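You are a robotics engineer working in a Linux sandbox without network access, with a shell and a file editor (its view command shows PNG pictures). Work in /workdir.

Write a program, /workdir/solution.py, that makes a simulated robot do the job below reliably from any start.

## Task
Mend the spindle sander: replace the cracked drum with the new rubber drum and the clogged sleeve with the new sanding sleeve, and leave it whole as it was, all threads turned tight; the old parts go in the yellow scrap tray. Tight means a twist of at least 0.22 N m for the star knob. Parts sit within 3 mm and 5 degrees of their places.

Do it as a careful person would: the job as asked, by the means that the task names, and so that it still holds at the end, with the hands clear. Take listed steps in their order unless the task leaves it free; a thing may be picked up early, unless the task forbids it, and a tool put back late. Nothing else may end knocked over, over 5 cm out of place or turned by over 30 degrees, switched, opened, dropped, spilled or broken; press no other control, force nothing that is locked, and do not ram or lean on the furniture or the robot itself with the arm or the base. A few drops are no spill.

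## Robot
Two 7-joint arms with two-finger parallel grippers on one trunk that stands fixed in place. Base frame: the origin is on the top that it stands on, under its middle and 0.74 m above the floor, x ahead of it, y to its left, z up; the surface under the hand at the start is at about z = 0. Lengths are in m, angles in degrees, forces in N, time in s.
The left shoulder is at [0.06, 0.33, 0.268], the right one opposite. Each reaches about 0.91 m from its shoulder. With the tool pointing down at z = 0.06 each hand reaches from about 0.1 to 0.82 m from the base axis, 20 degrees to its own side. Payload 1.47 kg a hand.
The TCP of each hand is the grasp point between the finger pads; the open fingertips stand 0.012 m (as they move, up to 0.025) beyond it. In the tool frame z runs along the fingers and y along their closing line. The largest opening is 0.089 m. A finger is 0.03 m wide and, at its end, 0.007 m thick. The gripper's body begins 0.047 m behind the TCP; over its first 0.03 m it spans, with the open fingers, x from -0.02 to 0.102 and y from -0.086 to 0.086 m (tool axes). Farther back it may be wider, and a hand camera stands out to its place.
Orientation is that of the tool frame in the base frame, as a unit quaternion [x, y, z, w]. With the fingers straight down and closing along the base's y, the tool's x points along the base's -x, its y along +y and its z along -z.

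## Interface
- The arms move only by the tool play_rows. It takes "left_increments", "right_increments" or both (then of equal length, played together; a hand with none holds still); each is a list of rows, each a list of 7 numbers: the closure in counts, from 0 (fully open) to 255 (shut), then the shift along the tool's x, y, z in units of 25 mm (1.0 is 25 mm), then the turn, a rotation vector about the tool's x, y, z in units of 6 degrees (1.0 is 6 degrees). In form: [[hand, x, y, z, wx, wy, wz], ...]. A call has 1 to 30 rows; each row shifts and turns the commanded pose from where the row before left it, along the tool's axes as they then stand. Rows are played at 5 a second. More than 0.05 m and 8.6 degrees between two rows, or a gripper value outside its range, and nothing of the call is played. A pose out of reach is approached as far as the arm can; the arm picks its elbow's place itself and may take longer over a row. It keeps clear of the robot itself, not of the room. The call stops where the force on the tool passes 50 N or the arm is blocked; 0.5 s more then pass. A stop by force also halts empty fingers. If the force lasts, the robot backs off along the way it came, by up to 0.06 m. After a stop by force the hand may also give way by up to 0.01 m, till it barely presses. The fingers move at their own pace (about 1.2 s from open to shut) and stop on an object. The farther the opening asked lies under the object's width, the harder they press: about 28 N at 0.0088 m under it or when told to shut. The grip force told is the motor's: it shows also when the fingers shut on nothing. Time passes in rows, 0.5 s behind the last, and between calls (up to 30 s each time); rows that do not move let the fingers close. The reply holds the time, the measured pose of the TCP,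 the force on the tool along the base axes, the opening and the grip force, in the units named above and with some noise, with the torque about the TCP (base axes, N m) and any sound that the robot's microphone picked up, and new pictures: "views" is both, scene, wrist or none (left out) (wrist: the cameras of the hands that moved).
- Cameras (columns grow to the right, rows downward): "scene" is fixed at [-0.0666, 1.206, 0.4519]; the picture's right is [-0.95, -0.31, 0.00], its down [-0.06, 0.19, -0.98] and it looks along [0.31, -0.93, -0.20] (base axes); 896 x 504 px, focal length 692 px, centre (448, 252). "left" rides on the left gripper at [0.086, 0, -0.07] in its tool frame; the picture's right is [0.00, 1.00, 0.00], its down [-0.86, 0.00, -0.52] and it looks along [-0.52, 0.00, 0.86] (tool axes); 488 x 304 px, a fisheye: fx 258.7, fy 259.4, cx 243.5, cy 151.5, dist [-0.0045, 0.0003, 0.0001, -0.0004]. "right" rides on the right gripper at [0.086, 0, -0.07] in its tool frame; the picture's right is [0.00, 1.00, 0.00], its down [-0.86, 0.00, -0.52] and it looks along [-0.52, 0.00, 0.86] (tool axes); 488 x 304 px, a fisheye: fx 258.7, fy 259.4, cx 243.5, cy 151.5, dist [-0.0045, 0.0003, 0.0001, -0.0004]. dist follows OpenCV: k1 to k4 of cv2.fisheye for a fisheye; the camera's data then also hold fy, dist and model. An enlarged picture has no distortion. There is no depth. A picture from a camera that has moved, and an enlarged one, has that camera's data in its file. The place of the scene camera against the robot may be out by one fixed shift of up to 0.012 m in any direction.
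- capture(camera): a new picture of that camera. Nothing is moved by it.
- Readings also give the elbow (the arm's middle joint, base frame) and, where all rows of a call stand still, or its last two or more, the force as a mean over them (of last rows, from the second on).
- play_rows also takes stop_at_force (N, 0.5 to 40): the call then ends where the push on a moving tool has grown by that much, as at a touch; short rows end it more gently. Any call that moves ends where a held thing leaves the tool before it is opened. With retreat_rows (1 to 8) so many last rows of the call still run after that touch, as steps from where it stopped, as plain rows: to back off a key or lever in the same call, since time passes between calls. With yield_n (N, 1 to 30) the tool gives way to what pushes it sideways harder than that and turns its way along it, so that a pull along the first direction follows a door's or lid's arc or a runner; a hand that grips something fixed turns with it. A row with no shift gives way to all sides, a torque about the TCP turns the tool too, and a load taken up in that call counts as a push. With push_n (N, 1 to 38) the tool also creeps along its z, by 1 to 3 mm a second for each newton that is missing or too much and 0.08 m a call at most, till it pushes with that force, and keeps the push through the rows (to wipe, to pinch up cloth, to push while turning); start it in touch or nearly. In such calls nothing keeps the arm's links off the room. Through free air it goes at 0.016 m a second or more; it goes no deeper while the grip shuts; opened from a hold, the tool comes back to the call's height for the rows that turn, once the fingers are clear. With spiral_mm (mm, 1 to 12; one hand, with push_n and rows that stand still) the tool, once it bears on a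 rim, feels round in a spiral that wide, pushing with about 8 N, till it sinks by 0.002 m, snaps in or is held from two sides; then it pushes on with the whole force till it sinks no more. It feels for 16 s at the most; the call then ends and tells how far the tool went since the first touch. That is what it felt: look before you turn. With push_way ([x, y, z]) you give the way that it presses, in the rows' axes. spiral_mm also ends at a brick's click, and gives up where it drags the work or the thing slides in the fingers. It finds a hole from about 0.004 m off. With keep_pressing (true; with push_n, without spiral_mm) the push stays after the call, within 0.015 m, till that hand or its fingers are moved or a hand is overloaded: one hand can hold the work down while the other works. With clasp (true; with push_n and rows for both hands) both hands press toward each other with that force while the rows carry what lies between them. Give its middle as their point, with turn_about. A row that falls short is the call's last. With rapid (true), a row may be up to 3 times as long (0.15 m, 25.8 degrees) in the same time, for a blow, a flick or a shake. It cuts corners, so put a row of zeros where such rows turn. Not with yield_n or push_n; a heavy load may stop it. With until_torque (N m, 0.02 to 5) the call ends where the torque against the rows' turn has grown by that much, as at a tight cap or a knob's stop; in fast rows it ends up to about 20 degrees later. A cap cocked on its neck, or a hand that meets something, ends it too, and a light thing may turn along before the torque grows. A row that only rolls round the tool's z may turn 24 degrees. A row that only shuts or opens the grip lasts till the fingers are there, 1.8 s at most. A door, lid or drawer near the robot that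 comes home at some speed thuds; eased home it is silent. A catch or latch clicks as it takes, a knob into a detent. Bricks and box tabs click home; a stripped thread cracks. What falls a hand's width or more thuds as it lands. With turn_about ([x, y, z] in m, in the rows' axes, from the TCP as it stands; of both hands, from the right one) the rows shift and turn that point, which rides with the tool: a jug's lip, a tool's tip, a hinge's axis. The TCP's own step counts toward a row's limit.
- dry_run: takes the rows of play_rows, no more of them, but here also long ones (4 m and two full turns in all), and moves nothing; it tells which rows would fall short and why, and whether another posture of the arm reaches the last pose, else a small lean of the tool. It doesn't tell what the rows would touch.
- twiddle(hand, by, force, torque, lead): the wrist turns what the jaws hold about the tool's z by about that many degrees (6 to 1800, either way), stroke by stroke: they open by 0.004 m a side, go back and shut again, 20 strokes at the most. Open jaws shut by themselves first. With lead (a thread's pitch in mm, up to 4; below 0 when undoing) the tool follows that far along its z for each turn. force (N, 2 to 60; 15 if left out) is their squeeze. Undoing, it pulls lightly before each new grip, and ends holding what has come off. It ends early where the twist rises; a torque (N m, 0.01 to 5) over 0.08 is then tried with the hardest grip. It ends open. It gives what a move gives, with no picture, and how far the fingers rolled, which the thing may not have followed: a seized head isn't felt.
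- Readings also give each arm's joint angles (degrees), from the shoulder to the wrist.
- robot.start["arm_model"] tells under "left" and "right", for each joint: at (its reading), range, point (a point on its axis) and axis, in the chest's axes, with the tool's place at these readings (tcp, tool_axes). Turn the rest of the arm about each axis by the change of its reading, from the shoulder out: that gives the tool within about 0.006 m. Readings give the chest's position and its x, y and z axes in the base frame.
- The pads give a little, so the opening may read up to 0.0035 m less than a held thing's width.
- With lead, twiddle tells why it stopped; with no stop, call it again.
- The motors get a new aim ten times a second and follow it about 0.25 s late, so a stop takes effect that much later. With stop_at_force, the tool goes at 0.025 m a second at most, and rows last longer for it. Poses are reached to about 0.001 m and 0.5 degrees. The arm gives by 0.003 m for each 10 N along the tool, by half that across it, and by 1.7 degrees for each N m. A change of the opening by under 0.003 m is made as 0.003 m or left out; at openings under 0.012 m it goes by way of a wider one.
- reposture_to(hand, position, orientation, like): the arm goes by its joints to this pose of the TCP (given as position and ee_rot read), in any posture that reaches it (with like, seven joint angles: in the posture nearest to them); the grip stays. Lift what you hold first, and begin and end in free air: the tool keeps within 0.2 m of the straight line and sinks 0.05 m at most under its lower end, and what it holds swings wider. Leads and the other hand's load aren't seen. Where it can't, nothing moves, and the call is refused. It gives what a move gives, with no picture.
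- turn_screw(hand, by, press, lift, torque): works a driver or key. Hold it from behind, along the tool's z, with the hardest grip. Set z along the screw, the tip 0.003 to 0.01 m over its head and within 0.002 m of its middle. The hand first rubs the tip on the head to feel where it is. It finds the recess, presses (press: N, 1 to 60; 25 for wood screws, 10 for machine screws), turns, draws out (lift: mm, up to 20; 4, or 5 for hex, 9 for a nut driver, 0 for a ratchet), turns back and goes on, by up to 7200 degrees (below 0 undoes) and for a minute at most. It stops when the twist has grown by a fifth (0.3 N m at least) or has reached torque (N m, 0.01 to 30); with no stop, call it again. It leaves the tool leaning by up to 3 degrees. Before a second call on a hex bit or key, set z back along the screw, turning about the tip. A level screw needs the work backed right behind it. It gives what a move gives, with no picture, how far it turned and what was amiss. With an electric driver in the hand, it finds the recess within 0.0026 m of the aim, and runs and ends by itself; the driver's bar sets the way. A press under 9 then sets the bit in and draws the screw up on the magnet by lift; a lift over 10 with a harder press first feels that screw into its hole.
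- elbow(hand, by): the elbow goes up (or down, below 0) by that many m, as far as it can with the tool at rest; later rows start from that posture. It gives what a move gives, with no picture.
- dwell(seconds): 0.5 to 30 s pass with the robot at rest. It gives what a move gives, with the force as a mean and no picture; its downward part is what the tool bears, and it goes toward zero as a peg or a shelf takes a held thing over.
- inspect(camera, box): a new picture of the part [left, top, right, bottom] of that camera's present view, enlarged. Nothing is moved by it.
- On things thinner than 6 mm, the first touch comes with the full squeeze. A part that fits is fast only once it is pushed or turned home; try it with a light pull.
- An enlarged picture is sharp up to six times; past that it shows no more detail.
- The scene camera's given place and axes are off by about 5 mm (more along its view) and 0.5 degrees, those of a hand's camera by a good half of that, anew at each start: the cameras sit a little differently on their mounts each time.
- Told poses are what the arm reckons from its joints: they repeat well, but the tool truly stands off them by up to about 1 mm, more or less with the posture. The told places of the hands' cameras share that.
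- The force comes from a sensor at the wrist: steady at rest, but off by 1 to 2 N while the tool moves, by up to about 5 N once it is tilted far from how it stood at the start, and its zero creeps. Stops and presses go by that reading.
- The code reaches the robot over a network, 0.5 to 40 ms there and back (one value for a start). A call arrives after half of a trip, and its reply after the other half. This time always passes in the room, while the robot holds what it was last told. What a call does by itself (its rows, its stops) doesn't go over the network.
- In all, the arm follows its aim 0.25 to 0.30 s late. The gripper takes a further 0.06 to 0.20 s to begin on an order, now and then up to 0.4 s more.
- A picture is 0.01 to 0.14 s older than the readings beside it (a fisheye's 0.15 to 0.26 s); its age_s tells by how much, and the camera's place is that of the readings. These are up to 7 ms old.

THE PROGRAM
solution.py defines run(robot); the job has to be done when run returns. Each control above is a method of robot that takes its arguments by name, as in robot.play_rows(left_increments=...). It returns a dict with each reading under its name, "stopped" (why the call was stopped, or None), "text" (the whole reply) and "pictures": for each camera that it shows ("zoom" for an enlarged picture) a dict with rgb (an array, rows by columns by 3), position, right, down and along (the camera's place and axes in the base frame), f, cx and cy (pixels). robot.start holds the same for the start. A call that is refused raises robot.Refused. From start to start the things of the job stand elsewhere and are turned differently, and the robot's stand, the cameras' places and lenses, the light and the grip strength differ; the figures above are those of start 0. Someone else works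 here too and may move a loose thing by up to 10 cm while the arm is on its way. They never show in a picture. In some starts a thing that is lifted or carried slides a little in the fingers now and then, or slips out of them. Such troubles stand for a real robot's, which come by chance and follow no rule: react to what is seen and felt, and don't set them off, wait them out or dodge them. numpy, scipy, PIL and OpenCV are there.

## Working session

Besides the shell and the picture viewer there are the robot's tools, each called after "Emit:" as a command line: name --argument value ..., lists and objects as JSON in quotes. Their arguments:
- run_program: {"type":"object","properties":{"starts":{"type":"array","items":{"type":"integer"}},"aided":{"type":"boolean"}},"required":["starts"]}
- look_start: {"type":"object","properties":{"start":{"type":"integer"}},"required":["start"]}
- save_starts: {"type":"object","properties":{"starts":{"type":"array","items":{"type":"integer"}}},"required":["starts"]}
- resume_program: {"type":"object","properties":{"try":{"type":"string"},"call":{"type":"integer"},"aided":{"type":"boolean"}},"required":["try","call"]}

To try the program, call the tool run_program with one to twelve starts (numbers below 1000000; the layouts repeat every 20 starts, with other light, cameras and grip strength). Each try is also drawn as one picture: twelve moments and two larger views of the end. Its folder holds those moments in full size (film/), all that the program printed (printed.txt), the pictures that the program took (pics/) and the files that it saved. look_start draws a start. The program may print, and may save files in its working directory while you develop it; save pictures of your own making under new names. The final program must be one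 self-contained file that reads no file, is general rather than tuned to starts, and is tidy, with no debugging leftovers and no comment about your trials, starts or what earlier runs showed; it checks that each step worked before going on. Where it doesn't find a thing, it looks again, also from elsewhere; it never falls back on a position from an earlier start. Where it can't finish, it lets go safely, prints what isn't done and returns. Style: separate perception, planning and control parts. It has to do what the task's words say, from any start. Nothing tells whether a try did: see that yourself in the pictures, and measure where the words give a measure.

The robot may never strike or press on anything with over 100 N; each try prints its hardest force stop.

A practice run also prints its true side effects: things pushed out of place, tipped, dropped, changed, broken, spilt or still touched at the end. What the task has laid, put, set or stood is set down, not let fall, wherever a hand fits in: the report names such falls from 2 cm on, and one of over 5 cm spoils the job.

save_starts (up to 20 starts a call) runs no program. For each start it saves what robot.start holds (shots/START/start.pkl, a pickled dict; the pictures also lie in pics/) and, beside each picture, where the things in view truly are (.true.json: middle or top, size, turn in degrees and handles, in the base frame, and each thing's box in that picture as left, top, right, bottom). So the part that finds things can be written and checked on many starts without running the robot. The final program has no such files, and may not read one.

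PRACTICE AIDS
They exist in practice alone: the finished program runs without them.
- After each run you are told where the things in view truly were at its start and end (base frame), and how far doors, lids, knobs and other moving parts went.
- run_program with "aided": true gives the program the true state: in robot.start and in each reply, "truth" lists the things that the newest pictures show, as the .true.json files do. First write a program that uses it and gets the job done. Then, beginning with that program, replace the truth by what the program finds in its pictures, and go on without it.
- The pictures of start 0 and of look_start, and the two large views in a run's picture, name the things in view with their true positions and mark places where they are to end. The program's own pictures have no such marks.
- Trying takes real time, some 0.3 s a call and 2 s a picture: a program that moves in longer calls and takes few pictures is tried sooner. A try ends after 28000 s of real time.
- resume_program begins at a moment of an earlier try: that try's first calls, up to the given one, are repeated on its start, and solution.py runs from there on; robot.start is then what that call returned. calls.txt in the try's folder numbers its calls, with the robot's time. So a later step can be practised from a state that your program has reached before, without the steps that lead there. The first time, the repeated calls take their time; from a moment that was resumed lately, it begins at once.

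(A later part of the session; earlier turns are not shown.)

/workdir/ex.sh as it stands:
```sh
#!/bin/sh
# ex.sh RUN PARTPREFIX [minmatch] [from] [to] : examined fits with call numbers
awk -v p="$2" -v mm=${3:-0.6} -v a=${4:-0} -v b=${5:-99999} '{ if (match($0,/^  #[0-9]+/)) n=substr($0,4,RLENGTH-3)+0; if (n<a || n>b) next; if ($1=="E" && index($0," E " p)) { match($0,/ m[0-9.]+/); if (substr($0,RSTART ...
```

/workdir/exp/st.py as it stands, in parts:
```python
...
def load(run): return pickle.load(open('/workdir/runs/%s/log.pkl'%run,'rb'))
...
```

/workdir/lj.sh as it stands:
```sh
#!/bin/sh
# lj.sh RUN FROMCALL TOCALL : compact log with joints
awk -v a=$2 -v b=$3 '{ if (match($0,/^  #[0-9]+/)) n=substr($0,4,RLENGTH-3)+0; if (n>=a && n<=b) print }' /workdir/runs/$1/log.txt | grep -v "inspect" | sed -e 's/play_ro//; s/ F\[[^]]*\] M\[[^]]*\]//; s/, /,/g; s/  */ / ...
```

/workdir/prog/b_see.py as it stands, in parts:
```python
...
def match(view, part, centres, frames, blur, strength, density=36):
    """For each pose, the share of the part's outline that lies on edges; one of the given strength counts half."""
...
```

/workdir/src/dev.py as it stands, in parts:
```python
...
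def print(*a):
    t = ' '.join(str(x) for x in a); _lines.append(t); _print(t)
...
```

Emit:
run_program --starts '[127,128,129,130,131,132,133,134,135,136]' --aided true

```text
start 127: the program ran to its end; ended at 606 s after 376 calls; force stops 0; side effects: none; picture: runs/034_start127/film.png
truly, at the start (base frame, m): new rubber drum middle [0.257, 0.127, 0.03], turned -147.0 degrees; new sanding sleeve middle [0.328, 0.238, 0.03], turned -1.0 degrees; clamp washer middle [0.265, -0.07, 0.17], turned -90.0 degrees; star knob middle [0.265, -0.07, 0.189], turned -90.0 degrees; clogged sleeve middle [0.265, -0.07, 0.134], turned -90.0 degrees; yellow scrap tray top [0.27, -0.325, 0.004], turned -90.0 degrees; leaflet middle [0.531, -0.176, 0.133], turned -98.0 degrees; spindle sander middle [0.27, -0.07, 0.093], turned -90.0 degrees; yellow scrap tray middle [0.27, -0.325, 0.018], turned -90.0 degrees
truly, at the end (base frame, m): new rubber drum middle [0.265, -0.07, 0.134], turned 102.0 degrees; new sanding sleeve middle [0.265, -0.07, 0.134], turned -45.0 degrees; clamp washer middle [0.265, -0.071, 0.17], turned -91.0 degrees; star knob middle [0.265, -0.07, 0.189], turned -148.0 degrees; cracked drum middle [0.306, -0.377, 0.034], turned -153.0 degrees; clogged sleeve middle [0.292, -0.297, 0.034], turned -127.0 degrees; yellow scrap tray top [0.27, -0.325, 0.004], turned -90.0 degrees; yellow scrap tray middle [0.27, -0.325, 0.018], turned -90.0 degrees; spindle sander middle [0.27, -0.07, 0.093], turned -90.0 degrees; leaflet middle [0.531, -0.176, 0.133], turned -98.0 degrees
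Done: find the sander, the tray and the new parts
Done: take off the star knob
Done: take off the clamp washer
Done: put the clogged sleeve in the tray
Done: put the cracked drum in the tray
Done: fit the new rubber drum
Done: fit the new sanding sleeve
Done: refit the clamp washer
Done: screw the star knob on tight
Done: see that both old parts are in the tray

start 128: the program ran to its end; ended at 600 s after 373 calls; force stops 0; side effects: none; picture: runs/034_start128/film.png
truly, at the start (base frame, m): new rubber drum middle [0.236, 0.158, 0.03], turned -131.0 degrees; new sanding sleeve middle [0.21, 0.236, 0.03], turned -150.0 degrees; clamp washer middle [0.265, -0.07, 0.17], turned -90.0 degrees; star knob middle [0.265, -0.07, 0.189], turned -90.0 degrees; clogged sleeve middle [0.265, -0.07, 0.134], turned -90.0 degrees; yellow scrap tray top [0.27, -0.325, 0.004], turned -90.0 degrees; leaflet middle [0.504, -0.242, 0.133], turned -85.0 degrees; spindle sander middle [0.27, -0.07, 0.093], turned -90.0 degrees
truly, at the end (base frame, m): new rubber drum middle [0.265, -0.07, 0.134], turned -149.0 degrees; new sanding sleeve middle [0.265, -0.071, 0.134], turned 179.0 degrees; clamp washer middle [0.265, -0.07, 0.17], turned -93.0 degrees; star knob middle [0.265, -0.07, 0.189], turned 97.0 degrees; cracked drum middle [0.305, -0.374, 0.034], turned -152.0 degrees; clogged sleeve middle [0.292, -0.293, 0.034], turned -132.0 degrees; yellow scrap tray top [0.27, -0.325, 0.004], turned -90.0 degrees; yellow scrap tray middle [0.27, -0.325, 0.018], turned -90.0 degrees; leaflet middle [0.504, -0.242, 0.133], turned -85.0 degrees; spindle sander middle [0.27, -0.07, 0.093], turned -90.0 degrees
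Done: find the sander, the tray and the new parts
Done: take off the star knob
Done: take off the clamp washer
Done: put the clogged sleeve in the tray
Done: put the cracked drum in the tray
Done: fit the new rubber drum
Done: fit the new sanding sleeve
Done: refit the clamp washer
Done: screw the star knob on tight
Done: see that both old parts are in the tray

start 129: the program ran to its end; ended at 671 s after 417 calls; force stops 0; side effects: none; picture: runs/034_start129/film.png
truly, at the start (base frame, m): new rubber drum middle [0.082, 0.139, 0.03], turned 166.0 degrees; new sanding sleeve middle [0.262, 0.287, 0.03], turned 128.0 degrees; clamp washer middle [0.265, 0.08, 0.17], turned -90.0 degrees; star knob middle [0.265, 0.08, 0.189], turned -90.0 degrees; clogged sleeve middle [0.265, 0.08, 0.134], turned -90.0 degrees; yellow scrap tray top [0.27, -0.175, 0.004], turned -90.0 degrees; leaflet middle [0.522, -0.083, 0.133], turned -99.0 degrees; spindle sander middle [0.27, 0.08, 0.093], turned -90.0 degrees; yellow scrap tray middle [0.27, -0.175, 0.018], turned -90.0 degrees
truly, at the end (base frame, m): new rubber drum middle [0.265, 0.08, 0.134], turned -153.0 degrees; new sanding sleeve middle [0.265, 0.08, 0.134], turned 85.0 degrees; clamp washer middle [0.265, 0.08, 0.17], turned -87.0 degrees; star knob middle [0.265, 0.08, 0.189], turned 25.0 degrees; cracked drum middle [0.238, -0.156, 0.034], turned -109.0 degrees; clogged sleeve middle [0.291, -0.205, 0.034], turned -125.0 degrees; yellow scrap tray top [0.27, -0.175, 0.004], turned -90.0 degrees; yellow scrap tray middle [0.27, -0.175, 0.018], turned -90.0 degrees; leaflet middle [0.522, -0.083, 0.133], turned -99.0 degrees; spindle sander middle [0.27, 0.08, 0.093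], turned -90.0 degrees
Done: find the sander, the tray and the new parts
Done: take off the star knob
Done: take off the clamp washer
Done: put the clogged sleeve in the tray
Done: put the cracked drum in the tray
Done: fit the new rubber drum
Done: fit the new sanding sleeve
Done: refit the clamp washer
Done: screw the star knob on tight
Done: see that both old parts are in the tray

start 130: the program ran to its end; ended at 687 s after 472 calls; force stops 0; side effects: none; picture: runs/034_start130/film.png
truly, at the start (base frame, m): new rubber drum middle [0.363, 0.388, 0.03], turned -111.0 degrees; new sanding sleeve middle [0.275, 0.362, 0.03], turned -60.0 degrees; clamp washer middle [0.215, 0.13, 0.17], turned -90.0 degrees; star knob middle [0.215, 0.13, 0.189], turned -90.0 degrees; clogged sleeve middle [0.215, 0.13, 0.134], turned -90.0 degrees; yellow scrap tray top [0.22, -0.125, 0.004], turned -90.0 degrees; leaflet middle [0.505, -0.103, 0.133], turned -91.0 degrees; spindle sander middle [0.22, 0.13, 0.093], turned -90.0 degrees
truly, at the end (base frame, m): new rubber drum middle [0.215, 0.13, 0.134], turned -174.0 degrees; new sanding sleeve middle [0.215, 0.131, 0.134], turned -121.0 degrees; clamp washer middle [0.215, 0.13, 0.17], turned -98.0 degrees; star knob middle [0.215, 0.13, 0.189], turned -103.0 degrees; cracked drum middle [0.201, -0.091, 0.034], turned -135.0 degrees; clogged sleeve middle [0.245, -0.155, 0.034], turned -120.0 degrees; yellow scrap tray top [0.22, -0.125, 0.004], turned -90.0 degrees; yellow scrap tray middle [0.22, -0.125, 0.018], turned -90.0 degrees; leaflet middle [0.505, -0.103, 0.133], turned -91.0 degrees; spindle sander middle [0.22, 0.13, 0.093], turned -90.0 degrees
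Done: find the sander, the tray and the new parts
Done: take off the star knob
Done: take off the clamp washer
Done: put the clogged sleeve in the tray
Done: put the cracked drum in the tray
Done: fit the new rubber drum
Done: fit the new sanding sleeve
Done: refit the clamp washer
Done: screw the star knob on tight
Done: see that both old parts are in the tray

start 131: the program ran to its end; ended at 587 s after 369 calls; force stops 0; side effects: none; picture: runs/034_start131/film.png
truly, at the start (base frame, m): new rubber drum middle [0.409, 0.237, 0.03], turned 74.0 degrees; new sanding sleeve middle [0.318, 0.188, 0.03], turned -17.0 degrees; clamp washer middle [0.265, -0.02, 0.17], turned -90.0 degrees; star knob middle [0.265, -0.02, 0.189], turned -90.0 degrees; clogged sleeve middle [0.265, -0.02, 0.134], turned -90.0 degrees; yellow scrap tray top [0.27, -0.275, 0.004], turned -90.0 degrees; spindle sander middle [0.27, -0.02, 0.093], turned -90.0 degrees; leaflet middle [0.535, -0.293, 0.133], turned -82.0 degrees; yellow scrap tray middle [0.27, -0.275, 0.018], turned -90.0 degrees
truly, at the end (base frame, m): new rubber drum middle [0.265, -0.02, 0.134], turned 30.0 degrees; new sanding sleeve middle [0.265, -0.02, 0.134], turned -47.0 degrees; clamp washer middle [0.265, -0.019, 0.17], turned -89.0 degrees; star knob middle [0.265, -0.02, 0.189], turned 102.0 degrees; cracked drum middle [0.304, -0.324, 0.034], turned -145.0 degrees; clogged sleeve middle [0.291, -0.243, 0.034], turned -126.0 degrees; yellow scrap tray top [0.27, -0.275, 0.004], turned -90.0 degrees; yellow scrap tray middle [0.27, -0.275, 0.018], turned -90.0 degrees; leaflet middle [0.535, -0.293, 0.133], turned -82.0 degrees; spindle sander middle [0.27, -0.02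, 0.093], turned -90.0 degrees
Done: find the sander, the tray and the new parts
Done: take off the star knob
Done: take off the clamp washer
Done: put the clogged sleeve in the tray
Done: put the cracked drum in the tray
Done: fit the new rubber drum
Done: fit the new sanding sleeve
Done: refit the clamp washer
Done: screw the star knob on tight
Done: see that both old parts are in the tray

start 132: the program ran to its end; ended at 597 s after 374 calls; force stops 0; side effects: none; picture: runs/034_start132/film.png
truly, at the start (base frame, m): new rubber drum middle [0.166, 0.243, 0.03], turned -37.0 degrees; new sanding sleeve middle [0.276, 0.211, 0.03], turned -132.0 degrees; clamp washer middle [0.265, 0.03, 0.17], turned -90.0 degrees; star knob middle [0.265, 0.03, 0.189], turned -90.0 degrees; clogged sleeve middle [0.265, 0.03, 0.134], turned -90.0 degrees; yellow scrap tray top [0.27, -0.225, 0.004], turned -90.0 degrees; spindle sander middle [0.27, 0.03, 0.093], turned -90.0 degrees
truly, at the end (base frame, m): new rubber drum middle [0.265, 0.03, 0.134], turned -69.0 degrees; new sanding sleeve middle [0.265, 0.029, 0.134], turned 110.0 degrees; clamp washer middle [0.265, 0.03, 0.17], turned -88.0 degrees; star knob middle [0.265, 0.03, 0.189], turned 106.0 degrees; cracked drum middle [0.303, -0.175, 0.034], turned -118.0 degrees; clogged sleeve middle [0.288, -0.255, 0.034], turned -132.0 degrees; yellow scrap tray top [0.27, -0.225, 0.004], turned -90.0 degrees; yellow scrap tray middle [0.27, -0.225, 0.018], turned -90.0 degrees; spindle sander middle [0.27, 0.03, 0.093], turned -90.0 degrees; leaflet middle [0.568, -0.195, 0.133], turned -93.0 degrees
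Done: find the sander, the tray and the new parts
Done: take off the star knob
Done: take off the clamp washer
Done: put the clogged sleeve in the tray
Done: put the cracked drum in the tray
Done: fit the new rubber drum
Done: fit the new sanding sleeve
Done: refit the clamp washer
Done: screw the star knob on tight
Done: see that both old parts are in the tray

start 133: the program ran to its end; ended at 637 s after 414 calls; force stops 0; side effects: none; picture: runs/034_start133/film.png
truly, at the start (base frame, m): new rubber drum middle [0.163, 0.256, 0.03], turned 164.0 degrees; new sanding sleeve middle [0.384, 0.287, 0.03], turned -140.0 degrees; clamp washer middle [0.215, -0.02, 0.17], turned -90.0 degrees; star knob middle [0.215, -0.02, 0.189], turned -90.0 degrees; clogged sleeve middle [0.215, -0.02, 0.134], turned -90.0 degrees; yellow scrap tray top [0.22, -0.275, 0.004], turned -90.0 degrees; leaflet middle [0.501, -0.226, 0.133], turned -89.0 degrees
truly, at the end (base frame, m): new rubber drum middle [0.215, -0.02, 0.134], turned 129.0 degrees; new sanding sleeve middle [0.216, -0.02, 0.134], turned 159.0 degrees; clamp washer middle [0.216, -0.02, 0.17], turned -79.0 degrees; star knob middle [0.215, -0.02, 0.189], turned 111.0 degrees; cracked drum middle [0.255, -0.325, 0.034], turned -156.0 degrees; clogged sleeve middle [0.254, -0.227, 0.034], turned -126.0 degrees; yellow scrap tray top [0.22, -0.275, 0.004], turned -90.0 degrees; yellow scrap tray middle [0.22, -0.275, 0.018], turned -90.0 degrees; leaflet middle [0.501, -0.226, 0.133], turned -89.0 degrees; spindle sander middle [0.22, -0.02, 0.093], turned -90.0 degrees
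Done: find the sander, the tray and the new parts
Done: take off the star knob
Done: take off the clamp washer
Done: put the clogged sleeve in the tray
Done: put the cracked drum in the tray
Trying again: the new rubber drum has left the fingers
Done: fit the new rubber drum
Done: fit the new sanding sleeve
Done: refit the clamp washer
Done: screw the star knob on tight
Done: see that both old parts are in the tray

start 134: the program ran to its end; ended at 2812 s after 1384 calls; force stops 5, the hardest at 69 N; side effects: none; picture: runs/034_start134/film.png
truly, at the start (base frame, m): new rubber drum middle [0.199, 0.302, 0.03], turned 83.0 degrees; new sanding sleeve middle [0.3, 0.279, 0.03], turned -62.0 degrees; clamp washer middle [0.165, 0.08, 0.17], turned -90.0 degrees; star knob middle [0.165, 0.08, 0.189], turned -90.0 degrees; clogged sleeve middle [0.165, 0.08, 0.134], turned -90.0 degrees; yellow scrap tray top [0.17, -0.175, 0.004], turned -90.0 degrees; leaflet middle [0.449, -0.121, 0.133], turned -82.0 degrees; yellow scrap tray middle [0.17, -0.175, 0.018], turned -90.0 degrees
truly, at the end (base frame, m): new sanding sleeve middle [0.3, 0.279, 0.03], turned -62.0 degrees; clamp washer middle [0.108, -0.002, 0.106], turned -54.0 degrees; star knob middle [0.209, -0.005, 0.113], turned 6.0 degrees; cracked drum middle [0.136, -0.126, 0.034], turned -156.0 degrees; clogged sleeve middle [0.202, -0.13, 0.034], turned -141.0 degrees; yellow scrap tray top [0.17, -0.175, 0.004], turned -90.0 degrees; spindle sander middle [0.17, 0.08, 0.093], turned -90.0 degrees; leaflet middle [0.449, -0.121, 0.133], turned -82.0 degrees; yellow scrap tray middle [0.17, -0.175, 0.018], turned -90.0 degrees
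Done: find the sander, the tray and the new parts
Done: take off the star knob
Done: take off the clamp washer
Done: put the clogged sleeve in the tray
Done: put the cracked drum in the tray
Trying again: the new rubber drum is not where it was expected
Trying again: the left hand was stopped on its way (left hand out of reach, approached as far as the arm can)
Backing out: the left hand was stopped on its way (left hand out of reach, approached as far as the arm can)
Trying again: the new rubber drum is nowhere to be seen
Trying again: no hand can get at the new rubber drum
Trying again: the right hand was stopped on its way (stopped in row 4 (right hand): the force on the tool passed its limit at 68 N (the readings are from after the stop); the commanded pose is now the measured one)
Trying again: the new rubber drum is nowhere to be seen
Trying again: the left hand was stopped on its way (stopped in row 4 (left hand): the force on the tool passed its limit at 56 N (the readings are from after the stop); the commanded pose is now the measured one)
Trying again: the left hand was stopped on its way (stopped in row 4 (left hand): the force on the tool passed its limit at 58 N (the readings are from after the stop); the commanded pose is now the measured one)
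Trying again: the left hand was stopped on its way (stopped in row 4 (left hand): the force on the tool passed its limit at 69 N (the readings are from after the stop); the commanded pose is now the measured one)
Trying again: no hand can get at the new rubber drum
Trying again: the new rubber drum is nowhere to be seen
Trying again: the right hand was stopped on its way (stopped in row 4 (right hand): the force on the tool passed its limit at 68 N (the readings are from after the stop); the commanded pose is now the measured one)
Trying again: the new rubber drum is not where it was expected
Trying again: no hand can get at the new rubber drum
Giving up: 14 attempts were not enough
Not done: fit the new rubber drum; fit the new sanding sleeve; refit the clamp washer; screw the star knob on tight; see that both old parts are in the tray

start 135: the program ran to its end; ended at 604 s after 375 calls; force stops 0; side effects: none; picture: runs/034_start135/film.png
truly, at the start (base frame, m): new rubber drum middle [0.414, 0.19, 0.03], turned -108.0 degrees; new sanding sleeve middle [0.329, 0.228, 0.03], turned -12.0 degrees; clamp washer middle [0.265, -0.07, 0.17], turned -90.0 degrees; star knob middle [0.265, -0.07, 0.189], turned -90.0 degrees; clogged sleeve middle [0.265, -0.07, 0.134], turned -90.0 degrees; yellow scrap tray top [0.27, -0.325, 0.004], turned -90.0 degrees; spindle sander middle [0.27, -0.07, 0.093], turned -90.0 degrees; leaflet middle [0.583, -0.209, 0.133], turned -79.0 degrees; yellow scrap tray middle [0.27, -0.325, 0.018], turned -90.0 degrees
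truly, at the end (base frame, m): new rubber drum middle [0.265, -0.07, 0.134], turned -148.0 degrees; new sanding sleeve middle [0.265, -0.07, 0.134], turned -69.0 degrees; clamp washer middle [0.265, -0.07, 0.17], turned -93.0 degrees; star knob middle [0.265, -0.07, 0.189], turned 98.0 degrees; cracked drum middle [0.306, -0.375, 0.034], turned -152.0 degrees; clogged sleeve middle [0.293, -0.296, 0.034], turned -133.0 degrees; yellow scrap tray top [0.27, -0.325, 0.004], turned -90.0 degrees; yellow scrap tray middle [0.27, -0.325, 0.018], turned -90.0 degrees; spindle sander middle [0.27, -0.07, 0.093], turned -90.0 degrees; leaflet middle [0.583, -0.209, 0.133], turned -79.0 degrees
Done: find the sander, the tray and the new parts
Done: take off the star knob
Done: take off the clamp washer
Done: put the clogged sleeve in the tray
Done: put the cracked drum in the tray
Done: fit the new rubber drum
Done: fit the new sanding sleeve
Done: refit the clamp washer
Done: screw the star knob on tight
Done: see that both old parts are in the tray

start 136: the program ran to its end; ended at 633 s after 413 calls; force stops 0; side effects: none; picture: runs/034_start136/film.png
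truly, at the start (base frame, m): new rubber drum middle [0.383, 0.266, 0.03], turned -147.0 degrees; new sanding sleeve middle [0.286, 0.301, 0.03], turned -19.0 degrees; clamp washer middle [0.215, 0.08, 0.17], turned -90.0 degrees; star knob middle [0.215, 0.08, 0.189], turned -90.0 degrees; clogged sleeve middle [0.215, 0.08, 0.134], turned -90.0 degrees; yellow scrap tray top [0.22, -0.175, 0.004], turned -90.0 degrees; leaflet middle [0.479, -0.154, 0.133], turned -96.0 degrees; spindle sander middle [0.22, 0.08, 0.093], turned -90.0 degrees
truly, at the end (base frame, m): new rubber drum middle [0.215, 0.08, 0.134], turned -178.0 degrees; new sanding sleeve middle [0.215, 0.08, 0.134], turned -73.0 degrees; clamp washer middle [0.215, 0.08, 0.17], turned -75.0 degrees; star knob middle [0.215, 0.08, 0.189], turned 115.0 degrees; cracked drum middle [0.187, -0.125, 0.034], turned -131.0 degrees; clogged sleeve middle [0.253, -0.142, 0.034], turned -116.0 degrees; yellow scrap tray top [0.22, -0.175, 0.004], turned -90.0 degrees; yellow scrap tray middle [0.22, -0.175, 0.018], turned -90.0 degrees; leaflet middle [0.479, -0.154, 0.133], turned -96.0 degrees; spindle sander middle [0.22, 0.08, 0.093], turned -90.0 degrees
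Done: find the sander, the tray and the new parts
Done: take off the star knob
Done: take off the clamp washer
Done: put the clogged sleeve in the tray
Done: put the cracked drum in the tray
Trying again: the new rubber drum is not where it was expected
Done: fit the new rubber drum
Done: fit the new sanding sleeve
Done: refit the clamp washer
Done: screw the star knob on tight
Done: see that both old parts are in the tray
```

```bash
cd /workdir; python3 troubles.py 034 | cut -c1-500; grep -n "Trying\|Backing\|passed its limit" runs/034_start134/log.txt | cut -c1-200
```

```text
034_start127 #243 slide new rubber drum [0.5 0.3 7.3] tilt 0->0
034_start128 
034_start129 
034_start130 
034_start131 
034_start132 
034_start133 #246 moved new rubber drum [0.162, 0.256, 0.038] -> [0.163, 0.257, 0.03] tilt 0
034_start134 #235 moved new rubber drum [0.199, 0.302, 0.03] -> [0.183, 0.247, 0.03] tilt 0; #237 moved new rubber drum [0.183, 0.247, 0.03] -> [0.181, 0.239, 0.03] tilt 0; #291 heard thud, thud; #292 moved new rubber drum [0.12, 0.204, 0.031] -> [0.133, 0.206, 0.018] tilt 90
034_start135 
034_start136 #234 moved new rubber drum [0.383, 0.266, 0.03] -> [0.355, 0.323, 0.03] tilt 0
284:Trying again: the new rubber drum is not where it was expected
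352:Trying again: the left hand was stopped on its way (left hand out of reach, approached as far as the arm can)
359:Backing out: the left hand was stopped on its way (left hand out of reach, approached as far as the arm can)
502:Trying again: the new rubber drum is nowhere to be seen
562:Trying again: no hand can get at the new rubber drum
782:  #636 r play_ro  t1202 p[0.2547, 0.0407, 0.1205] yaw-92 F[0.6, -1.4, -0.1] M[0.16, 0.09, -0.07] o0.0657 g0 J[43, 23, 26, 106, -16, 83, -11] stopped in row 4 (right hand): the force on the tool pa
783:Trying again: the right hand was stopped on its way (stopped in row 4 (right hand): the force on the tool passed its limit at 68 N (the readings are from after the stop); the commanded pose is now
918:Trying again: the new rubber drum is nowhere to be seen
991:  #808 l play_ro  t1629 p[0.255, 0.0637, 0.1213] yaw93 F[2.0, 2.1, 1.0] M[0.03, 0.13, -0.02] o0.0627 g0 J[22, -3, 35, 137, -6, 64, -26] stopped in row 4 (left hand): the force on the tool passed i
992:Trying again: the left hand was stopped on its way (stopped in row 4 (left hand): the force on the tool passed its limit at 56 N (the readings are from after the stop); the commanded pose is now t
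1107:  #893 l play_ro  t1764 p[0.2595, 0.0953, 0.1244] yaw90 F[-0.7, 3.8, 3.9] M[-0.02, 0.01, -0.04] o0.0604 g1 J[25, -33, 8, 172, 71, 40, -112] stopped in row 4 (left hand): the force on the tool pas
1108:Trying again: the left hand was stopped on its way (stopped in row 4 (left hand): the force on the tool passed its limit at 58 N (the readings are from after the stop); the commanded pose is now 
1175:  #949 l play_ro  t1888 p[0.2524, 0.062, 0.1166] yaw94 F[0.7, 1.2, -2.3] M[-0.05, 0.06, 0.02] o0.0683 g0 J[-26, -17, 83, 137, 10, 64, -38] stopped in row 4 (left hand): the force on the tool pass
1176:Trying again: the left hand was stopped on its way (stopped in row 4 (left hand): the force on the tool passed its limit at 69 N (the readings are from after the stop); the commanded pose is now 
1339:Trying again: no hand can get at the new rubber drum
1455:Trying again: the new rubber drum is nowhere to be seen
1520:  #1221 r play_ro  t2489 p[0.2539, 0.0409, 0.1223] yaw-92 F[1.3, -2.5, 4.5] M[0.05, 0.27, -0.01] o0.0607 g0 J[43, 22, 26, 107, -17, 83, -10] stopped in row 4 (right hand): the force on the tool p
1521:Trying again: the right hand was stopped on its way (stopped in row 4 (right hand): the force on the tool passed its limit at 68 N (the readings are from after the stop); the commanded pose is no
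1586:Trying again: the new rubber drum is not where it was expected
1738:Trying again: no hand can get at the new rubber drum
```

View /workdir/runs/034_start134/film.png

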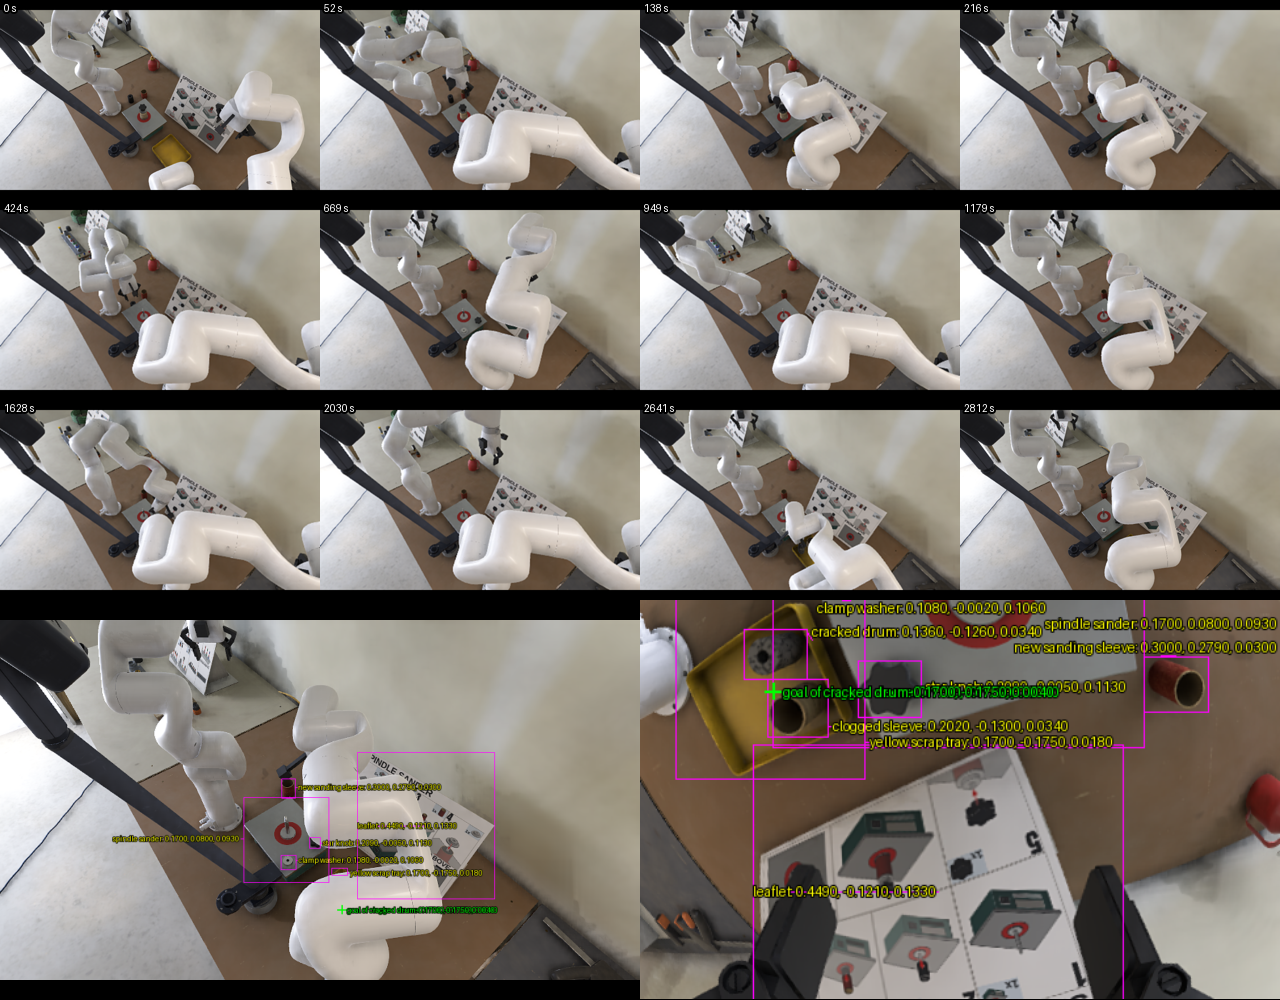

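```bash
cd /workdir; ./lj.sh 034_start134 233 300 210 | grep -v capture
```

```text
 #234 l t359 p[0.3704,0.0996,0.4299] yaw180 o0.0601 g0 J[34,-14,2,99,0,95,36] 
 #235 l t364 p[0.1976,0.3036,0.1377] yaw-146 o0.0601 g0 J[12,-55,-18,171,-3,78,39] 
 T new rubber drum [0.183,0.247,0.03] yaw 100.0 tilt 0 
 E new rubber drum [0.189 0.306 0.03 ] tilt 0 m0.21 b0.06 c0.00 err 59 confirm/reach_round/take/attempt
Trying again: the new rubber drum is not where it was expected
 #237 l t365 p[0.1975,0.3035,0.1377] yaw-146 o0.0759 g0 J[12,-55,-18,171,-3,78,39] 
 T new rubber drum [0.181,0.239,0.03] yaw 100.0 tilt 0 
 #238 l f15 t368 p[0.1974,0.3034,0.1882] yaw-146 o0.0759 g0 J[14,-58,-16,164,-1,88,41] 
 #239 l t369 p[0.1974,0.3034,0.1881] yaw-146 o0.0888 g0 J[14,-58,-16,164,-1,88,41] 
 #241 l t373 p[0.1989,0.3026,0.2191] yaw169 o0.0888 g0 J[29,-78,-11,165,-10,92,15] 
 E new rubber drum [0.181 0.239 0.03 ] tilt 0 m0.87 b0.56 c1.00 err 0 pick_out/spot/search/attempt
 E new rubber drum [0.181 0.239 0.03 ] tilt 0 m0.87 b0.57 c1.00 err 0 pick_out/spot/search/attempt
 E new rubber drum [0.18 0.238 0.019] tilt 90 m0.35 b0.15 c0.83 err 11 pick_out/spot/search/attempt
 #246 l t377 p[0.1989,0.3026,0.2191] yaw169 o0.0888 g0 J[29,-78,-11,165,-10,92,15] 
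 #248 l t380 p[0.181,0.2394,0.1502] yaw143 o0.0888 g0 J[44,-78,-7,178,-7,80,7] 
 E new rubber drum [0.181 0.239 0.03 ] tilt 0 m0.94 b0.69 c1.00 err 0 pick_out/spot/look_closer/search
 E new rubber drum [0.199 0.218 0.03 ] tilt 0 m0.38 b0.14 c0.80 err 28 pick_out/spot/look_closer/search
 E new rubber drum [0.187 0.227 0.019] tilt 90 m0.39 b0.15 c0.71 err 16 pick_out/spot/look_closer/search
 E new rubber drum [0.179 0.221 0.019] tilt 90 m0.39 b0.23 c0.46 err 20 pick_out/spot/look_closer/search
 E new rubber drum [0.179 0.241 0.019] tilt 90 m0.43 b0.21 c0.89 err 11 pick_out/spot/look_closer/search
 #255 l t383 p[0.1811,0.2394,0.1503] yaw143 o0.0888 g0 J[44,-78,-7,178,-7,80,7] 
 #257 l t388 p[0.1811,0.2394,0.1498] yaw43 o0.0888 g0 J[68,-85,-30,176,-30,89,-70] 
 E new rubber drum [0.181 0.239 0.03 ] tilt 0 m0.94 b0.69 c1.00 err 0 pick_out/spot/look_closer/search
 E new rubber drum [0.184 0.24 0.019] tilt 90 m0.44 b0.21 c0.85 err 11 pick_out/spot/look_closer/search
 E new rubber drum [0.185 0.24 0.019] tilt 90 m0.41 b0.22 c0.85 err 11 pick_out/spot/look_closer/search
 E new rubber drum [0.188 0.26 0.019] tilt 90 m0.41 b0.18 c0.72 err 25 pick_out/spot/look_closer/search
 #263 l t391 p[0.1811,0.2394,0.1498] yaw43 o0.0888 g0 J[68,-85,-30,176,-30,89,-70] 
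 #265 l t398 p[0.1808,0.2392,0.15] yaw-117 o0.0888 g0 J[20,-79,16,177,16,82,84] 
 #266 l t399 p[0.1808,0.2392,0.15] yaw-117 o0.0888 g0 J[20,-79,16,177,16,82,84] 
 E new rubber drum [0.18 0.239 0.03 ] tilt 0 m0.87 b0.50 c1.00 err 0 pick_out/spot/look_closer/search
 E new rubber drum [0.194 0.206 0.019] tilt 90 m0.50 b0.30 c0.43 err 36 pick_out/spot/look_closer/search
 #270 l t405 p[0.1813,0.239,0.3795] yaw-117 o0.0888 g0 J[28,-61,3,134,2,106,94] 
 #271 l t408 p[0.4771,0.0202,0.4199] yaw-126 o0.0888 g0 J[30,-23,5,133,5,18,86] 
 #272 l repostu t412 p[0.4769,0.0199,0.4199] yaw-127 o0.0888 g0 J[63,-5,-23,96,173,-36,-84] 
 #273 l t414 p[0.4786,0.0199,0.42] yaw-126 o0.0888 g0 J[63,-5,-23,96,174,-36,-85] 
 #274 l repostu t415 p[0.1803,0.2395,0.3798] yaw-112 o0.0888 g0 J[55,-33,-8,121,175,-91,-63] 
 #275 l t416 p[0.1807,0.239,0.3801] yaw-112 o0.0888 g0 J[55,-33,-8,121,175,-91,-63] 
 #276 dry {'left "row 3,4,5,6,7 (row 3: the arm would meet the robot's body; short by 0.085 m and 0.0 degrees; no clear posture reac
 #277 dry {'left "row 3,4,5,6,7 (row 3: the arm would meet the robot's body; short by 0.093 m and 2.0 degrees; no clear posture reac
 #278 dry {'left "row 7,8,9 (row 7: the arm would meet the robot's body; short by 0.138 m and 0.0 degrees; no clear posture reaches th
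 #280 l t418 p[0.1807,0.239,0.38] yaw-112 o0.0601 g0 J[55,-33,-8,121,175,-91,-63] 
 #281 l t424 p[0.1817,0.2399,0.137] yaw83 o0.0601 g0 J[114,-72,-46,167,133,-71,-170] 
 E new rubber drum [0.181 0.239 0.03 ] tilt 0 m0.92 b0.69 c1.00 err 0 confirm/reach_round/take/attempt
 #283 l t426 p[0.1811,0.2391,0.0994] yaw83 o0.0601 g0 J[113,-70,-53,172,126,-65,-169] 
 E new rubber drum [0.181 0.239 0.03 ] tilt 0 m0.82 b0.62 c0.93 err 0 confirm/reach_round/take/attempt
 #285 l t427 p[0.1808,0.2392,0.0982] yaw83 o0.0601 g0 J[113,-70,-53,172,126,-65,-169] 
 #286 l f4 t429 p[0.1806,0.2395,0.0687] yaw83 o0.0601 g0 J[113,-67,-60,174,119,-59,-167] 
 #287 l t431 p[0.1808,0.2395,0.0688] yaw83 o0.0353 g13 J[113,-67,-60,174,119,-59,-167] 
 #288 l f15 t432 p[0.1804,0.2395,0.0783] yaw83 o0.0353 g14 J[113,-68,-58,174,121,-62,-167] 
 T new rubber drum [0.18,0.239,0.039] yaw 100.0 tilt 0 
 #289 l t435 p[0.1806,0.2372,0.3452] yaw83 o0.0353 g13 J[121,-62,-26,133,155,-94,-175] {'left hand out of reach,approached as far as the arm can': 'row 10 (row 10: joint 6,7 at its end (1 is at the shoulder); s
 T new rubber drum [0.181,0.237,0.306] yaw 100.0 tilt 0 
Trying again: the left hand was stopped on its way (left hand out of reach,approached as far as the arm can)
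 #290 l f15 t436 p[0.1801,0.2364,0.3477] yaw83 o0.0353 g14 J[121,-61,-26,132,155,-94,-175] {'left hand out of reach,approached as far as the arm can': 'row 2 (row 2: joint 6,7 at its end (1 is at the shoulder);
 T new rubber drum [0.18,0.236,0.309] yaw 100.0 tilt 0 
 #291 l t437 p[0.1801,0.2364,0.3476] yaw83 o0.0535 g0 J[121,-61,-26,132,155,-94,-175] {'heard': 'thud,thud'}
 T new rubber drum [0.12,0.204,0.031] yaw 37.0 tilt 113 
 #292 l t438 p[0.1793,0.2356,0.3498] yaw83 o0.0535 g0 J[121,-61,-26,132,155,-94,-175] {'left hand out of reach,approached as far as the arm can': 'row 1 (row 1: joint 6,7 at its end (1 is at the shoulder); shor
 T new rubber drum [0.133,0.206,0.018] yaw 84.0 tilt 90 
Backing out: the left hand was stopped on its way (left hand out of reach,approached as far as the arm can)
 #293 l t439 p[0.1793,0.2356,0.3497] yaw83 o0.0696 g0 J[121,-61,-26,132,155,-94,-175] 
 #294 l f15 t440 p[0.178,0.2338,0.3527] yaw84 o0.0696 g0 J[121,-60,-25,132,155,-94,-174] {'left hand out of reach,approached as far as the arm can': 'row 2 (row 2: joint 6,7 at its end (1 is at the shoulder); s
 #295 l f8 t444 p[0.1932,0.2213,0.3987] yaw108 o0.0696 g0 J[100,-41,-25,117,162,-94,-175] 
 #296 l t450 p[0.4777,0.0202,0.4212] yaw-127 o0.0696 g0 J[109,-12,-57,98,149,-39,-64] 
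 #297 l repostu t454 p[0.4779,0.0204,0.4197] yaw-126 o0.0696 g0 J[19,-24,16,133,19,18,75] 
 #298 l t455 p[0.4774,0.0193,0.4201] yaw-127 o0.0696 g0 J[18,-24,17,133,18,19,76] 
 #299 l repostu t457 p[0.3698,0.0998,0.4298] yaw-180 o0.0696 g0 J[33,-14,2,98,0,95,36] 
 #300 l t458 p[0.3699,0.0996,0.4297] yaw-180 o0.0696 g0 J[33,-14,2,98,0,95,36] 
```

```bash
cd /workdir; ./lj.sh 034_start134 596 637 170 | grep -v "capture" | grep -v "m0\.[0-5]" | tail -32; ./lj.sh 034_start134 790 809 170 | grep -v "capture" | grep -v "m0\.[0-5]" | tail -14;  python3 -m exp.ex4 034_start134 $(grep -B1 " E new rubber" runs/034_start134/log.txt | grep -B1 "confirm" | grep -o "^  #[0-9]*" | tr -d ' #' | tr '\n' ' ')
```

```text
 #597 r t1132 p[0.25,0.0006,0.43] yaw-170 o0.0888 g0 J[23,-18,28,99,8,96,41] 
 E new rubber drum [0.255 0.031 0.019] tilt 90 m0.75 b0.40 c0.43 err 213 pick_out/spot/search/attempt
 E new rubber drum [0.256 0.037 0.019] tilt 90 m0.72 b0.37 c0.37 err 208 pick_out/spot/search/attempt
 E new rubber drum [0.255 0.032 0.019] tilt 90 m0.74 b0.38 c0.43 err 212 pick_out/spot/search/attempt
 E new rubber drum [ 0.186 -0.06 0.031] tilt 73 m0.81 b0.61 c0.22 err 271 pick_out/spot/search/attempt
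 E new rubber drum [ 0.125 -0.095 0.053] tilt 30 m0.61 b0.38 c0.00 err 303 pick_out/spot/search/attempt
 #605 r t1156 p[0.2499,0.0004,0.4299] yaw-170 o0.0888 g0 J[23,-18,28,99,9,96,41] 
 #607 r t1159 p[0.255,0.0301,0.2499] yaw-119 o0.0888 g0 J[31,-13,27,126,6,66,-5] 
 E new rubber drum [0.258 0.08 0.019] tilt 90 m0.62 b0.31 c0.26 err 177 pick_out/spot/look_closer/search
 E new rubber drum [0.256 0.067 0.019] tilt 90 m0.63 b0.32 c0.26 err 185 pick_out/spot/look_closer/search
 E new rubber drum [0.257 0.064 0.015] tilt 82 m0.76 b0.41 c0.24 err 188 pick_out/spot/look_closer/search
 E new rubber drum [0.255 0.038 0.017] tilt 77 m0.68 b0.37 c0.45 err 207 pick_out/spot/look_closer/search
 E new rubber drum [0.257 0.063 0.016] tilt 82 m0.74 b0.40 c0.15 err 189 pick_out/spot/look_closer/search
 E new rubber drum [0.257 0.027 0.026] tilt 76 m0.63 b0.36 c0.59 err 218 pick_out/spot/look_closer/search
 #617 r t1168 p[0.2551,0.0301,0.25] yaw-119 o0.0888 g0 J[31,-13,27,126,6,66,-5] 
 #619 r t1172 p[0.2546,0.0309,0.2497] yaw142 o0.0888 g0 J[19,-15,38,125,10,67,90] 
 E new rubber drum [0.257 0.073 0.04 ] tilt 69 m0.61 b0.28 c0.40 err 183 pick_out/spot/look_closer/search
 E new rubber drum [0.257 0.035 0.032] tilt 78 m0.71 b0.41 c0.57 err 211 pick_out/spot/look_closer/search
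 E new rubber drum [0.258 0.037 0.036] tilt 79 m0.69 b0.40 c0.49 err 210 pick_out/spot/look_closer/search
 #627 r t1181 p[0.2546,0.0309,0.2497] yaw142 o0.0888 g0 J[19,-15,38,125,10,67,90] 
 #629 r t1188 p[0.2553,0.0312,0.2502] yaw-19 o0.0888 g0 J[42,-12,17,126,4,66,-103] 
 #630 r t1189 p[0.2553,0.0312,0.2502] yaw-19 o0.0888 g0 J[42,-12,17,126,4,66,-103] 
 #634 r t1196 p[0.2553,0.0312,0.2502] yaw-19 o0.0601 g0 J[42,-12,17,126,4,66,-103] 
 #635 r t1200 p[0.2565,0.041,0.1334] yaw-93 o0.0601 g0 J[44,21,26,106,-17,83,-9] 
 #636 r t1202 p[0.2547,0.0407,0.1205] yaw-92 o0.0657 g0 J[43,23,26,106,-16,83,-11] stopped in row 4 (right hand): the force on the tool passed its limit at 68 N (the read
Trying again: the right hand was stopped on its way (stopped in row 4 (right hand): the force on the tool passed its limit at 68 N (the readings are from after the stop);
 #637 r t1202 p[0.2548,0.0412,0.1209] yaw-92 o0.0815 g0 J[43,23,26,106,-17,83,-10] {'stops so far': '1,the hardest at 68 N'}
 #790 l t1596 p[0.2561,0.0674,0.2497] yaw127 o0.0884 g0 J[25,-31,23,139,12,70,-12] {'stops so far': '1,the hardest at 68 N'}
 #792 l t1601 p[0.2557,0.0672,0.2496] yaw27 o0.0884 g0 J[46,-29,5,140,2,68,-102] {'stops so far': '1,the hardest at 68 N'}
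 #794 l t1607 p[0.2557,0.0672,0.2496] yaw27 o0.0884 g0 J[46,-29,5,140,2,68,-102] {'stops so far': '1,the hardest at 68 N'}
 #796 l t1613 p[0.2561,0.0675,0.2502] yaw-134 o0.0884 g0 J[3,-39,40,139,25,74,75] {'stops so far': '1,the hardest at 68 N'}
 #797 l t1614 p[0.2561,0.0675,0.2501] yaw-134 o0.0884 g0 J[3,-39,40,139,25,74,75] {'stops so far': '1,the hardest at 68 N'}
 E new rubber drum [0.257 0.067 0.027] tilt 79 m0.70 b0.32 c0.52 err 186 pick_out/spot/look_closer/search
 E new rubber drum [0.255 0.065 0.022] tilt 79 m0.69 b0.34 c0.51 err 186 pick_out/spot/look_closer/search
 #806 l t1622 p[0.2562,0.0675,0.2501] yaw-134 o0.0604 g0 J[3,-39,40,139,25,74,75] {'stops so far': '1,the hardest at 68 N'}
 #807 l t1628 p[0.2568,0.0638,0.129] yaw93 o0.0604 g0 J[22,-5,36,137,-6,64,-24] {'stops so far': '1,the hardest at 68 N'}
 #808 l t1629 p[0.255,0.0637,0.1213] yaw93 o0.0627 g0 J[22,-3,35,137,-6,64,-26] stopped in row 4 (left hand): the force on the tool passed its limit at 56 N (the readings
Trying again: the left hand was stopped on its way (stopped in row 4 (left hand): the force on the tool passed its limit at 56 N (the readings are from after the stop); t
 #809 l t1630 p[0.2546,0.0644,0.1198] yaw93 o0.0785 g0 J[22,-3,36,138,-6,63,-25] {'stops so far': '2,the hardest at 68 N'}
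```

View /workdir/exp/o.png

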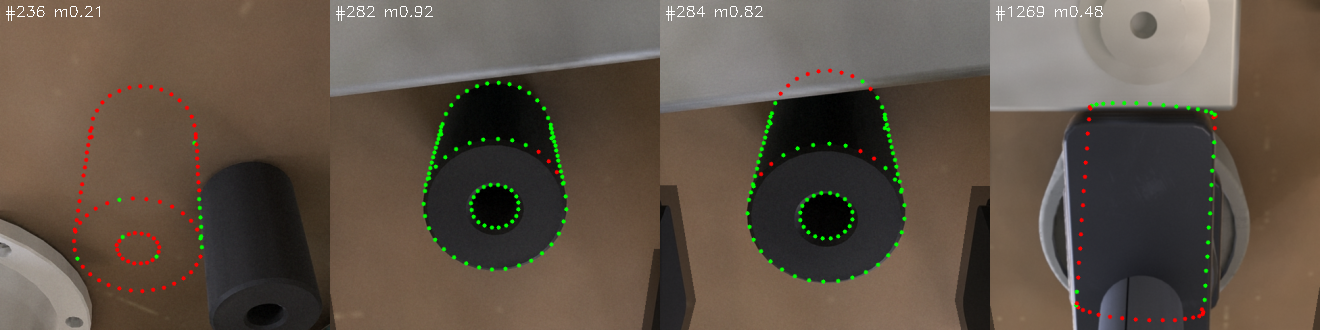

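```bash
cd /workdir; python3 - <<'P'
import json,pickle,glob,numpy as np
f=sorted(glob.glob('shots/*/pics/*right.true.json'))[0]
for t in json.load(open(f)) if isinstance(json.load(open(f)),list) else json.load(open(f)).get('things',[]): print(t)
s=pickle.load(open(sorted(glob.glob('shots/*/start.pkl'))[0],'rb'))
print([j['range'] for j in s['arm_model']['left']['joints']] if 'joints' in s['arm_model']['left'] else s['arm_model']['left'])
P
./ex.sh 034_start134 "new rub" 0.6 300 440 | head -30
```

```text
{'name': 'new rubber drum', 'centre': [0.224, 0.23, 0.03], 'size': [0.038, 0.038, 0.06], 'yaw': -46.0, 'tilt': 0, 'foot_top_z': [0.0, 0.06], 'box': [388, -29, 434, 9]}
{'name': 'new sanding sleeve', 'centre': [0.341, 0.322, 0.03], 'size': [0.044, 0.044, 0.059], 'yaw': -59.0, 'tilt': 0, 'foot_top_z': [0.0, 0.059], 'box': [420, 42, 457, 75]}
{'name': 'clamp washer', 'centre': [0.265, 0.03, 0.17], 'size': [0.044, 0.042, 0.012], 'yaw': -90.0, 'tilt': 0, 'foot_top_z': [0.164, 0.176], 'box': [310, -34, 344, 8]}
{'name': 'star knob', 'centre': [0.265, 0.03, 0.189], 'size': [0.042, 0.039, 0.026], 'yaw': -90.0, 'tilt': 0, 'foot_top_z': [0.176, 0.202], 'box': [316, -37, 368, 9]}
{'name': 'clogged sleeve', 'centre': [0.265, 0.03, 0.134], 'size': [0.044, 0.044, 0.059], 'yaw': -90.0, 'tilt': 0, 'foot_top_z': [0.104, 0.163], 'box': [300, -30, 328, 7]}
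{'name': 'yellow scrap tray', 'top': [0.27, -0.225, 0.004], 'size': [0.166, 0.136], 'yaw': -90.0}
{'name': 'leaflet', 'centre': [0.53, -0.147, 0.133], 'size': [0.42, 0.193, 0.265], 'yaw': -103.0, 'tilt': 0, 'foot_top_z': [0.0, 0.265], 'box': [42, 64, 325, 278]}
{'name': 'spindle sander', 'centre': [0.27, 0.03, 0.093], 'size': [0.23, 0.19, 0.185], 'yaw': -90.0, 'tilt': 0, 'foot_top_z': [0.0, 0.185], 'box': [226, -74, 422, 70]}
{'name': 'yellow scrap tray', 'centre': [0.27, -0.225, 0.018], 'size': [0.18, 0.15, 0.035], 'yaw': -90.0, 'tilt': 0, 'foot_top_z': [0.0, 0.035], 'box': [78, -50, 210, 55]}
{'at': [68.96, -37.42, -24.68, 102.03, -15.85, 111.87, -136.99], 'range': [[-175.0, 175.0], [-116.0, 118.0], [-175.0, 175.0], [-3.0, 181.0], [-175.0, 175.0], [-95.0, 178.0], [-175.0, 175.0]], 'point': [[0.06, 0.33, 0.0], [0.06, 0.33, 0.0], [-0.0039, 0.4962, 0.2327], [0.0301, 0.4687, 0.2617], [0.257, 0.2873, 0.4591], [0.257, 0.2873, 0.4591], [0.3129, 0.2355, 0.3622]], 'axis': [[0.0, 0.0, -1.0], [0.9333, 0.3591, 0.0], [0.2182, -0.5671, -0.7942], [0.7289, 0.6358, -0.2537], [-0.6801, 0.6303, -0.3744], [0.6799, 0.7333, -0.0006], [-0.0011, 0.0018, 1.0]], 'slides': [False, False, False, False, False, False, False], 'tcp': [0.313, 0.2352, 0.2124], 'tool_axes': [[-1.0, -0.0029, -0.0011], [-0.0029, 1.0, -0.0018], [0.0011, -0.0018, -1.0]]}
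#318 [0.133 0.207 0.019] tilt 90 m0.82 b0.44 c1.00 err 1 search/attempt
#319 [0.133 0.207 0.019] tilt 90 m0.83 b0.44 c1.00 err 1 search/attempt
#359 [0.188 0.064 0.136] tilt 6 m0.62 b0.37 c0.05 err 192 search/attempt
#360 [0.257 0.031 0.019] tilt 90 m0.64 b0.32 c0.60 err 214 search/attempt
#391 [0.256 0.031 0.019] tilt 90 m0.75 b0.42 c0.44 err 213 search/attempt
#392 [0.256 0.044 0.019] tilt 90 m0.71 b0.39 c0.38 err 203 search/attempt
#393 [0.255 0.032 0.019] tilt 90 m0.74 b0.38 c0.46 err 212 search/attempt
#399 [0.258 0.067 0.019] tilt 90 m0.64 b0.36 c0.22 err 186 close
Trying again: the new rubber drum is nowhere to be seen
```

```bash
cd /workdir; cat > exp/t4.py <<'P'
import re,glob,collections,numpy as np
T=collections.defaultdict(list);F=collections.defaultdict(list)
for f in glob.glob('runs/0[23]*/log.txt'):
    for l in open(f):
        m=re.match(r'\s+E ([a-z ]+) \[(.*)\] tilt (\d+) m([\d.]+) b([\d.]+) c([\d.]+) err (\w+) (.*)',l)
        if not m or m[7]=='None' or 'confirm' in m[8]: continue
        q,c,e=float(m[4]),float(m[6]),int(m[7])
        if q>0.66: (T if e<6 else F if e>40 else collections.defaultdict(list))[m[1]].append((c,q,f.split('/')[1],m[2]))
for k in T:
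    t=np.array([x[0] for x in T[k]]); fl=np.array([x[0] for x in F[k]] or [0])
    print('%-20s T n%4d'%(k,len(t)),np.percentile(t,[0,1,5,20,50]).round(2),' <.5,.6,.7:',[(t<x).sum() for x in (.4,.5,.6,.7)],'F n',len(fl),'>.4,.5,.6,.7',[(fl>x).sum() for x in (.4,.5,.6,.7)])
P
python3 exp/t4.py
```

```text
new sanding sleeve   T n 187 [0.71 0.74 1.   1.   1.  ]  <.5,.6,.7: [np.int64(0), np.int64(0), np.int64(0), np.int64(0)] F n 5 >.4,.5,.6,.7 [np.int64(4), np.int64(4), np.int64(4), np.int64(4)]
new rubber drum      T n  82 [1. 1. 1. 1. 1.]  <.5,.6,.7: [np.int64(0), np.int64(0), np.int64(0), np.int64(0)] F n 112 >.4,.5,.6,.7 [np.int64(36), np.int64(18), np.int64(7), np.int64(4)]
star knob            T n 187 [0.93 0.97 1.   1.   1.  ]  <.5,.6,.7: [np.int64(0), np.int64(0), np.int64(0), np.int64(0)] F n 6 >.4,.5,.6,.7 [np.int64(6), np.int64(6), np.int64(6), np.int64(6)]
clamp washer         T n  95 [0.9  0.91 0.99 1.   1.  ]  <.5,.6,.7: [np.int64(0), np.int64(0), np.int64(0), np.int64(0)] F n 4 >.4,.5,.6,.7 [np.int64(4), np.int64(3), np.int64(3), np.int64(3)]
clogged sleeve       T n  99 [0.59 0.64 0.68 0.79 1.  ]  <.5,.6,.7: [np.int64(0), np.int64(0), np.int64(1), np.int64(6)] F n 33 >.4,.5,.6,.7 [np.int64(33), np.int64(33), np.int64(31), np.int64(31)]
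cracked drum         T n 100 [1. 1. 1. 1. 1.]  <.5,.6,.7: [np.int64(0), np.int64(0), np.int64(0), np.int64(0)] F n 109 >.4,.5,.6,.7 [np.int64(74), np.int64(63), np.int64(54), np.int64(49)]
```

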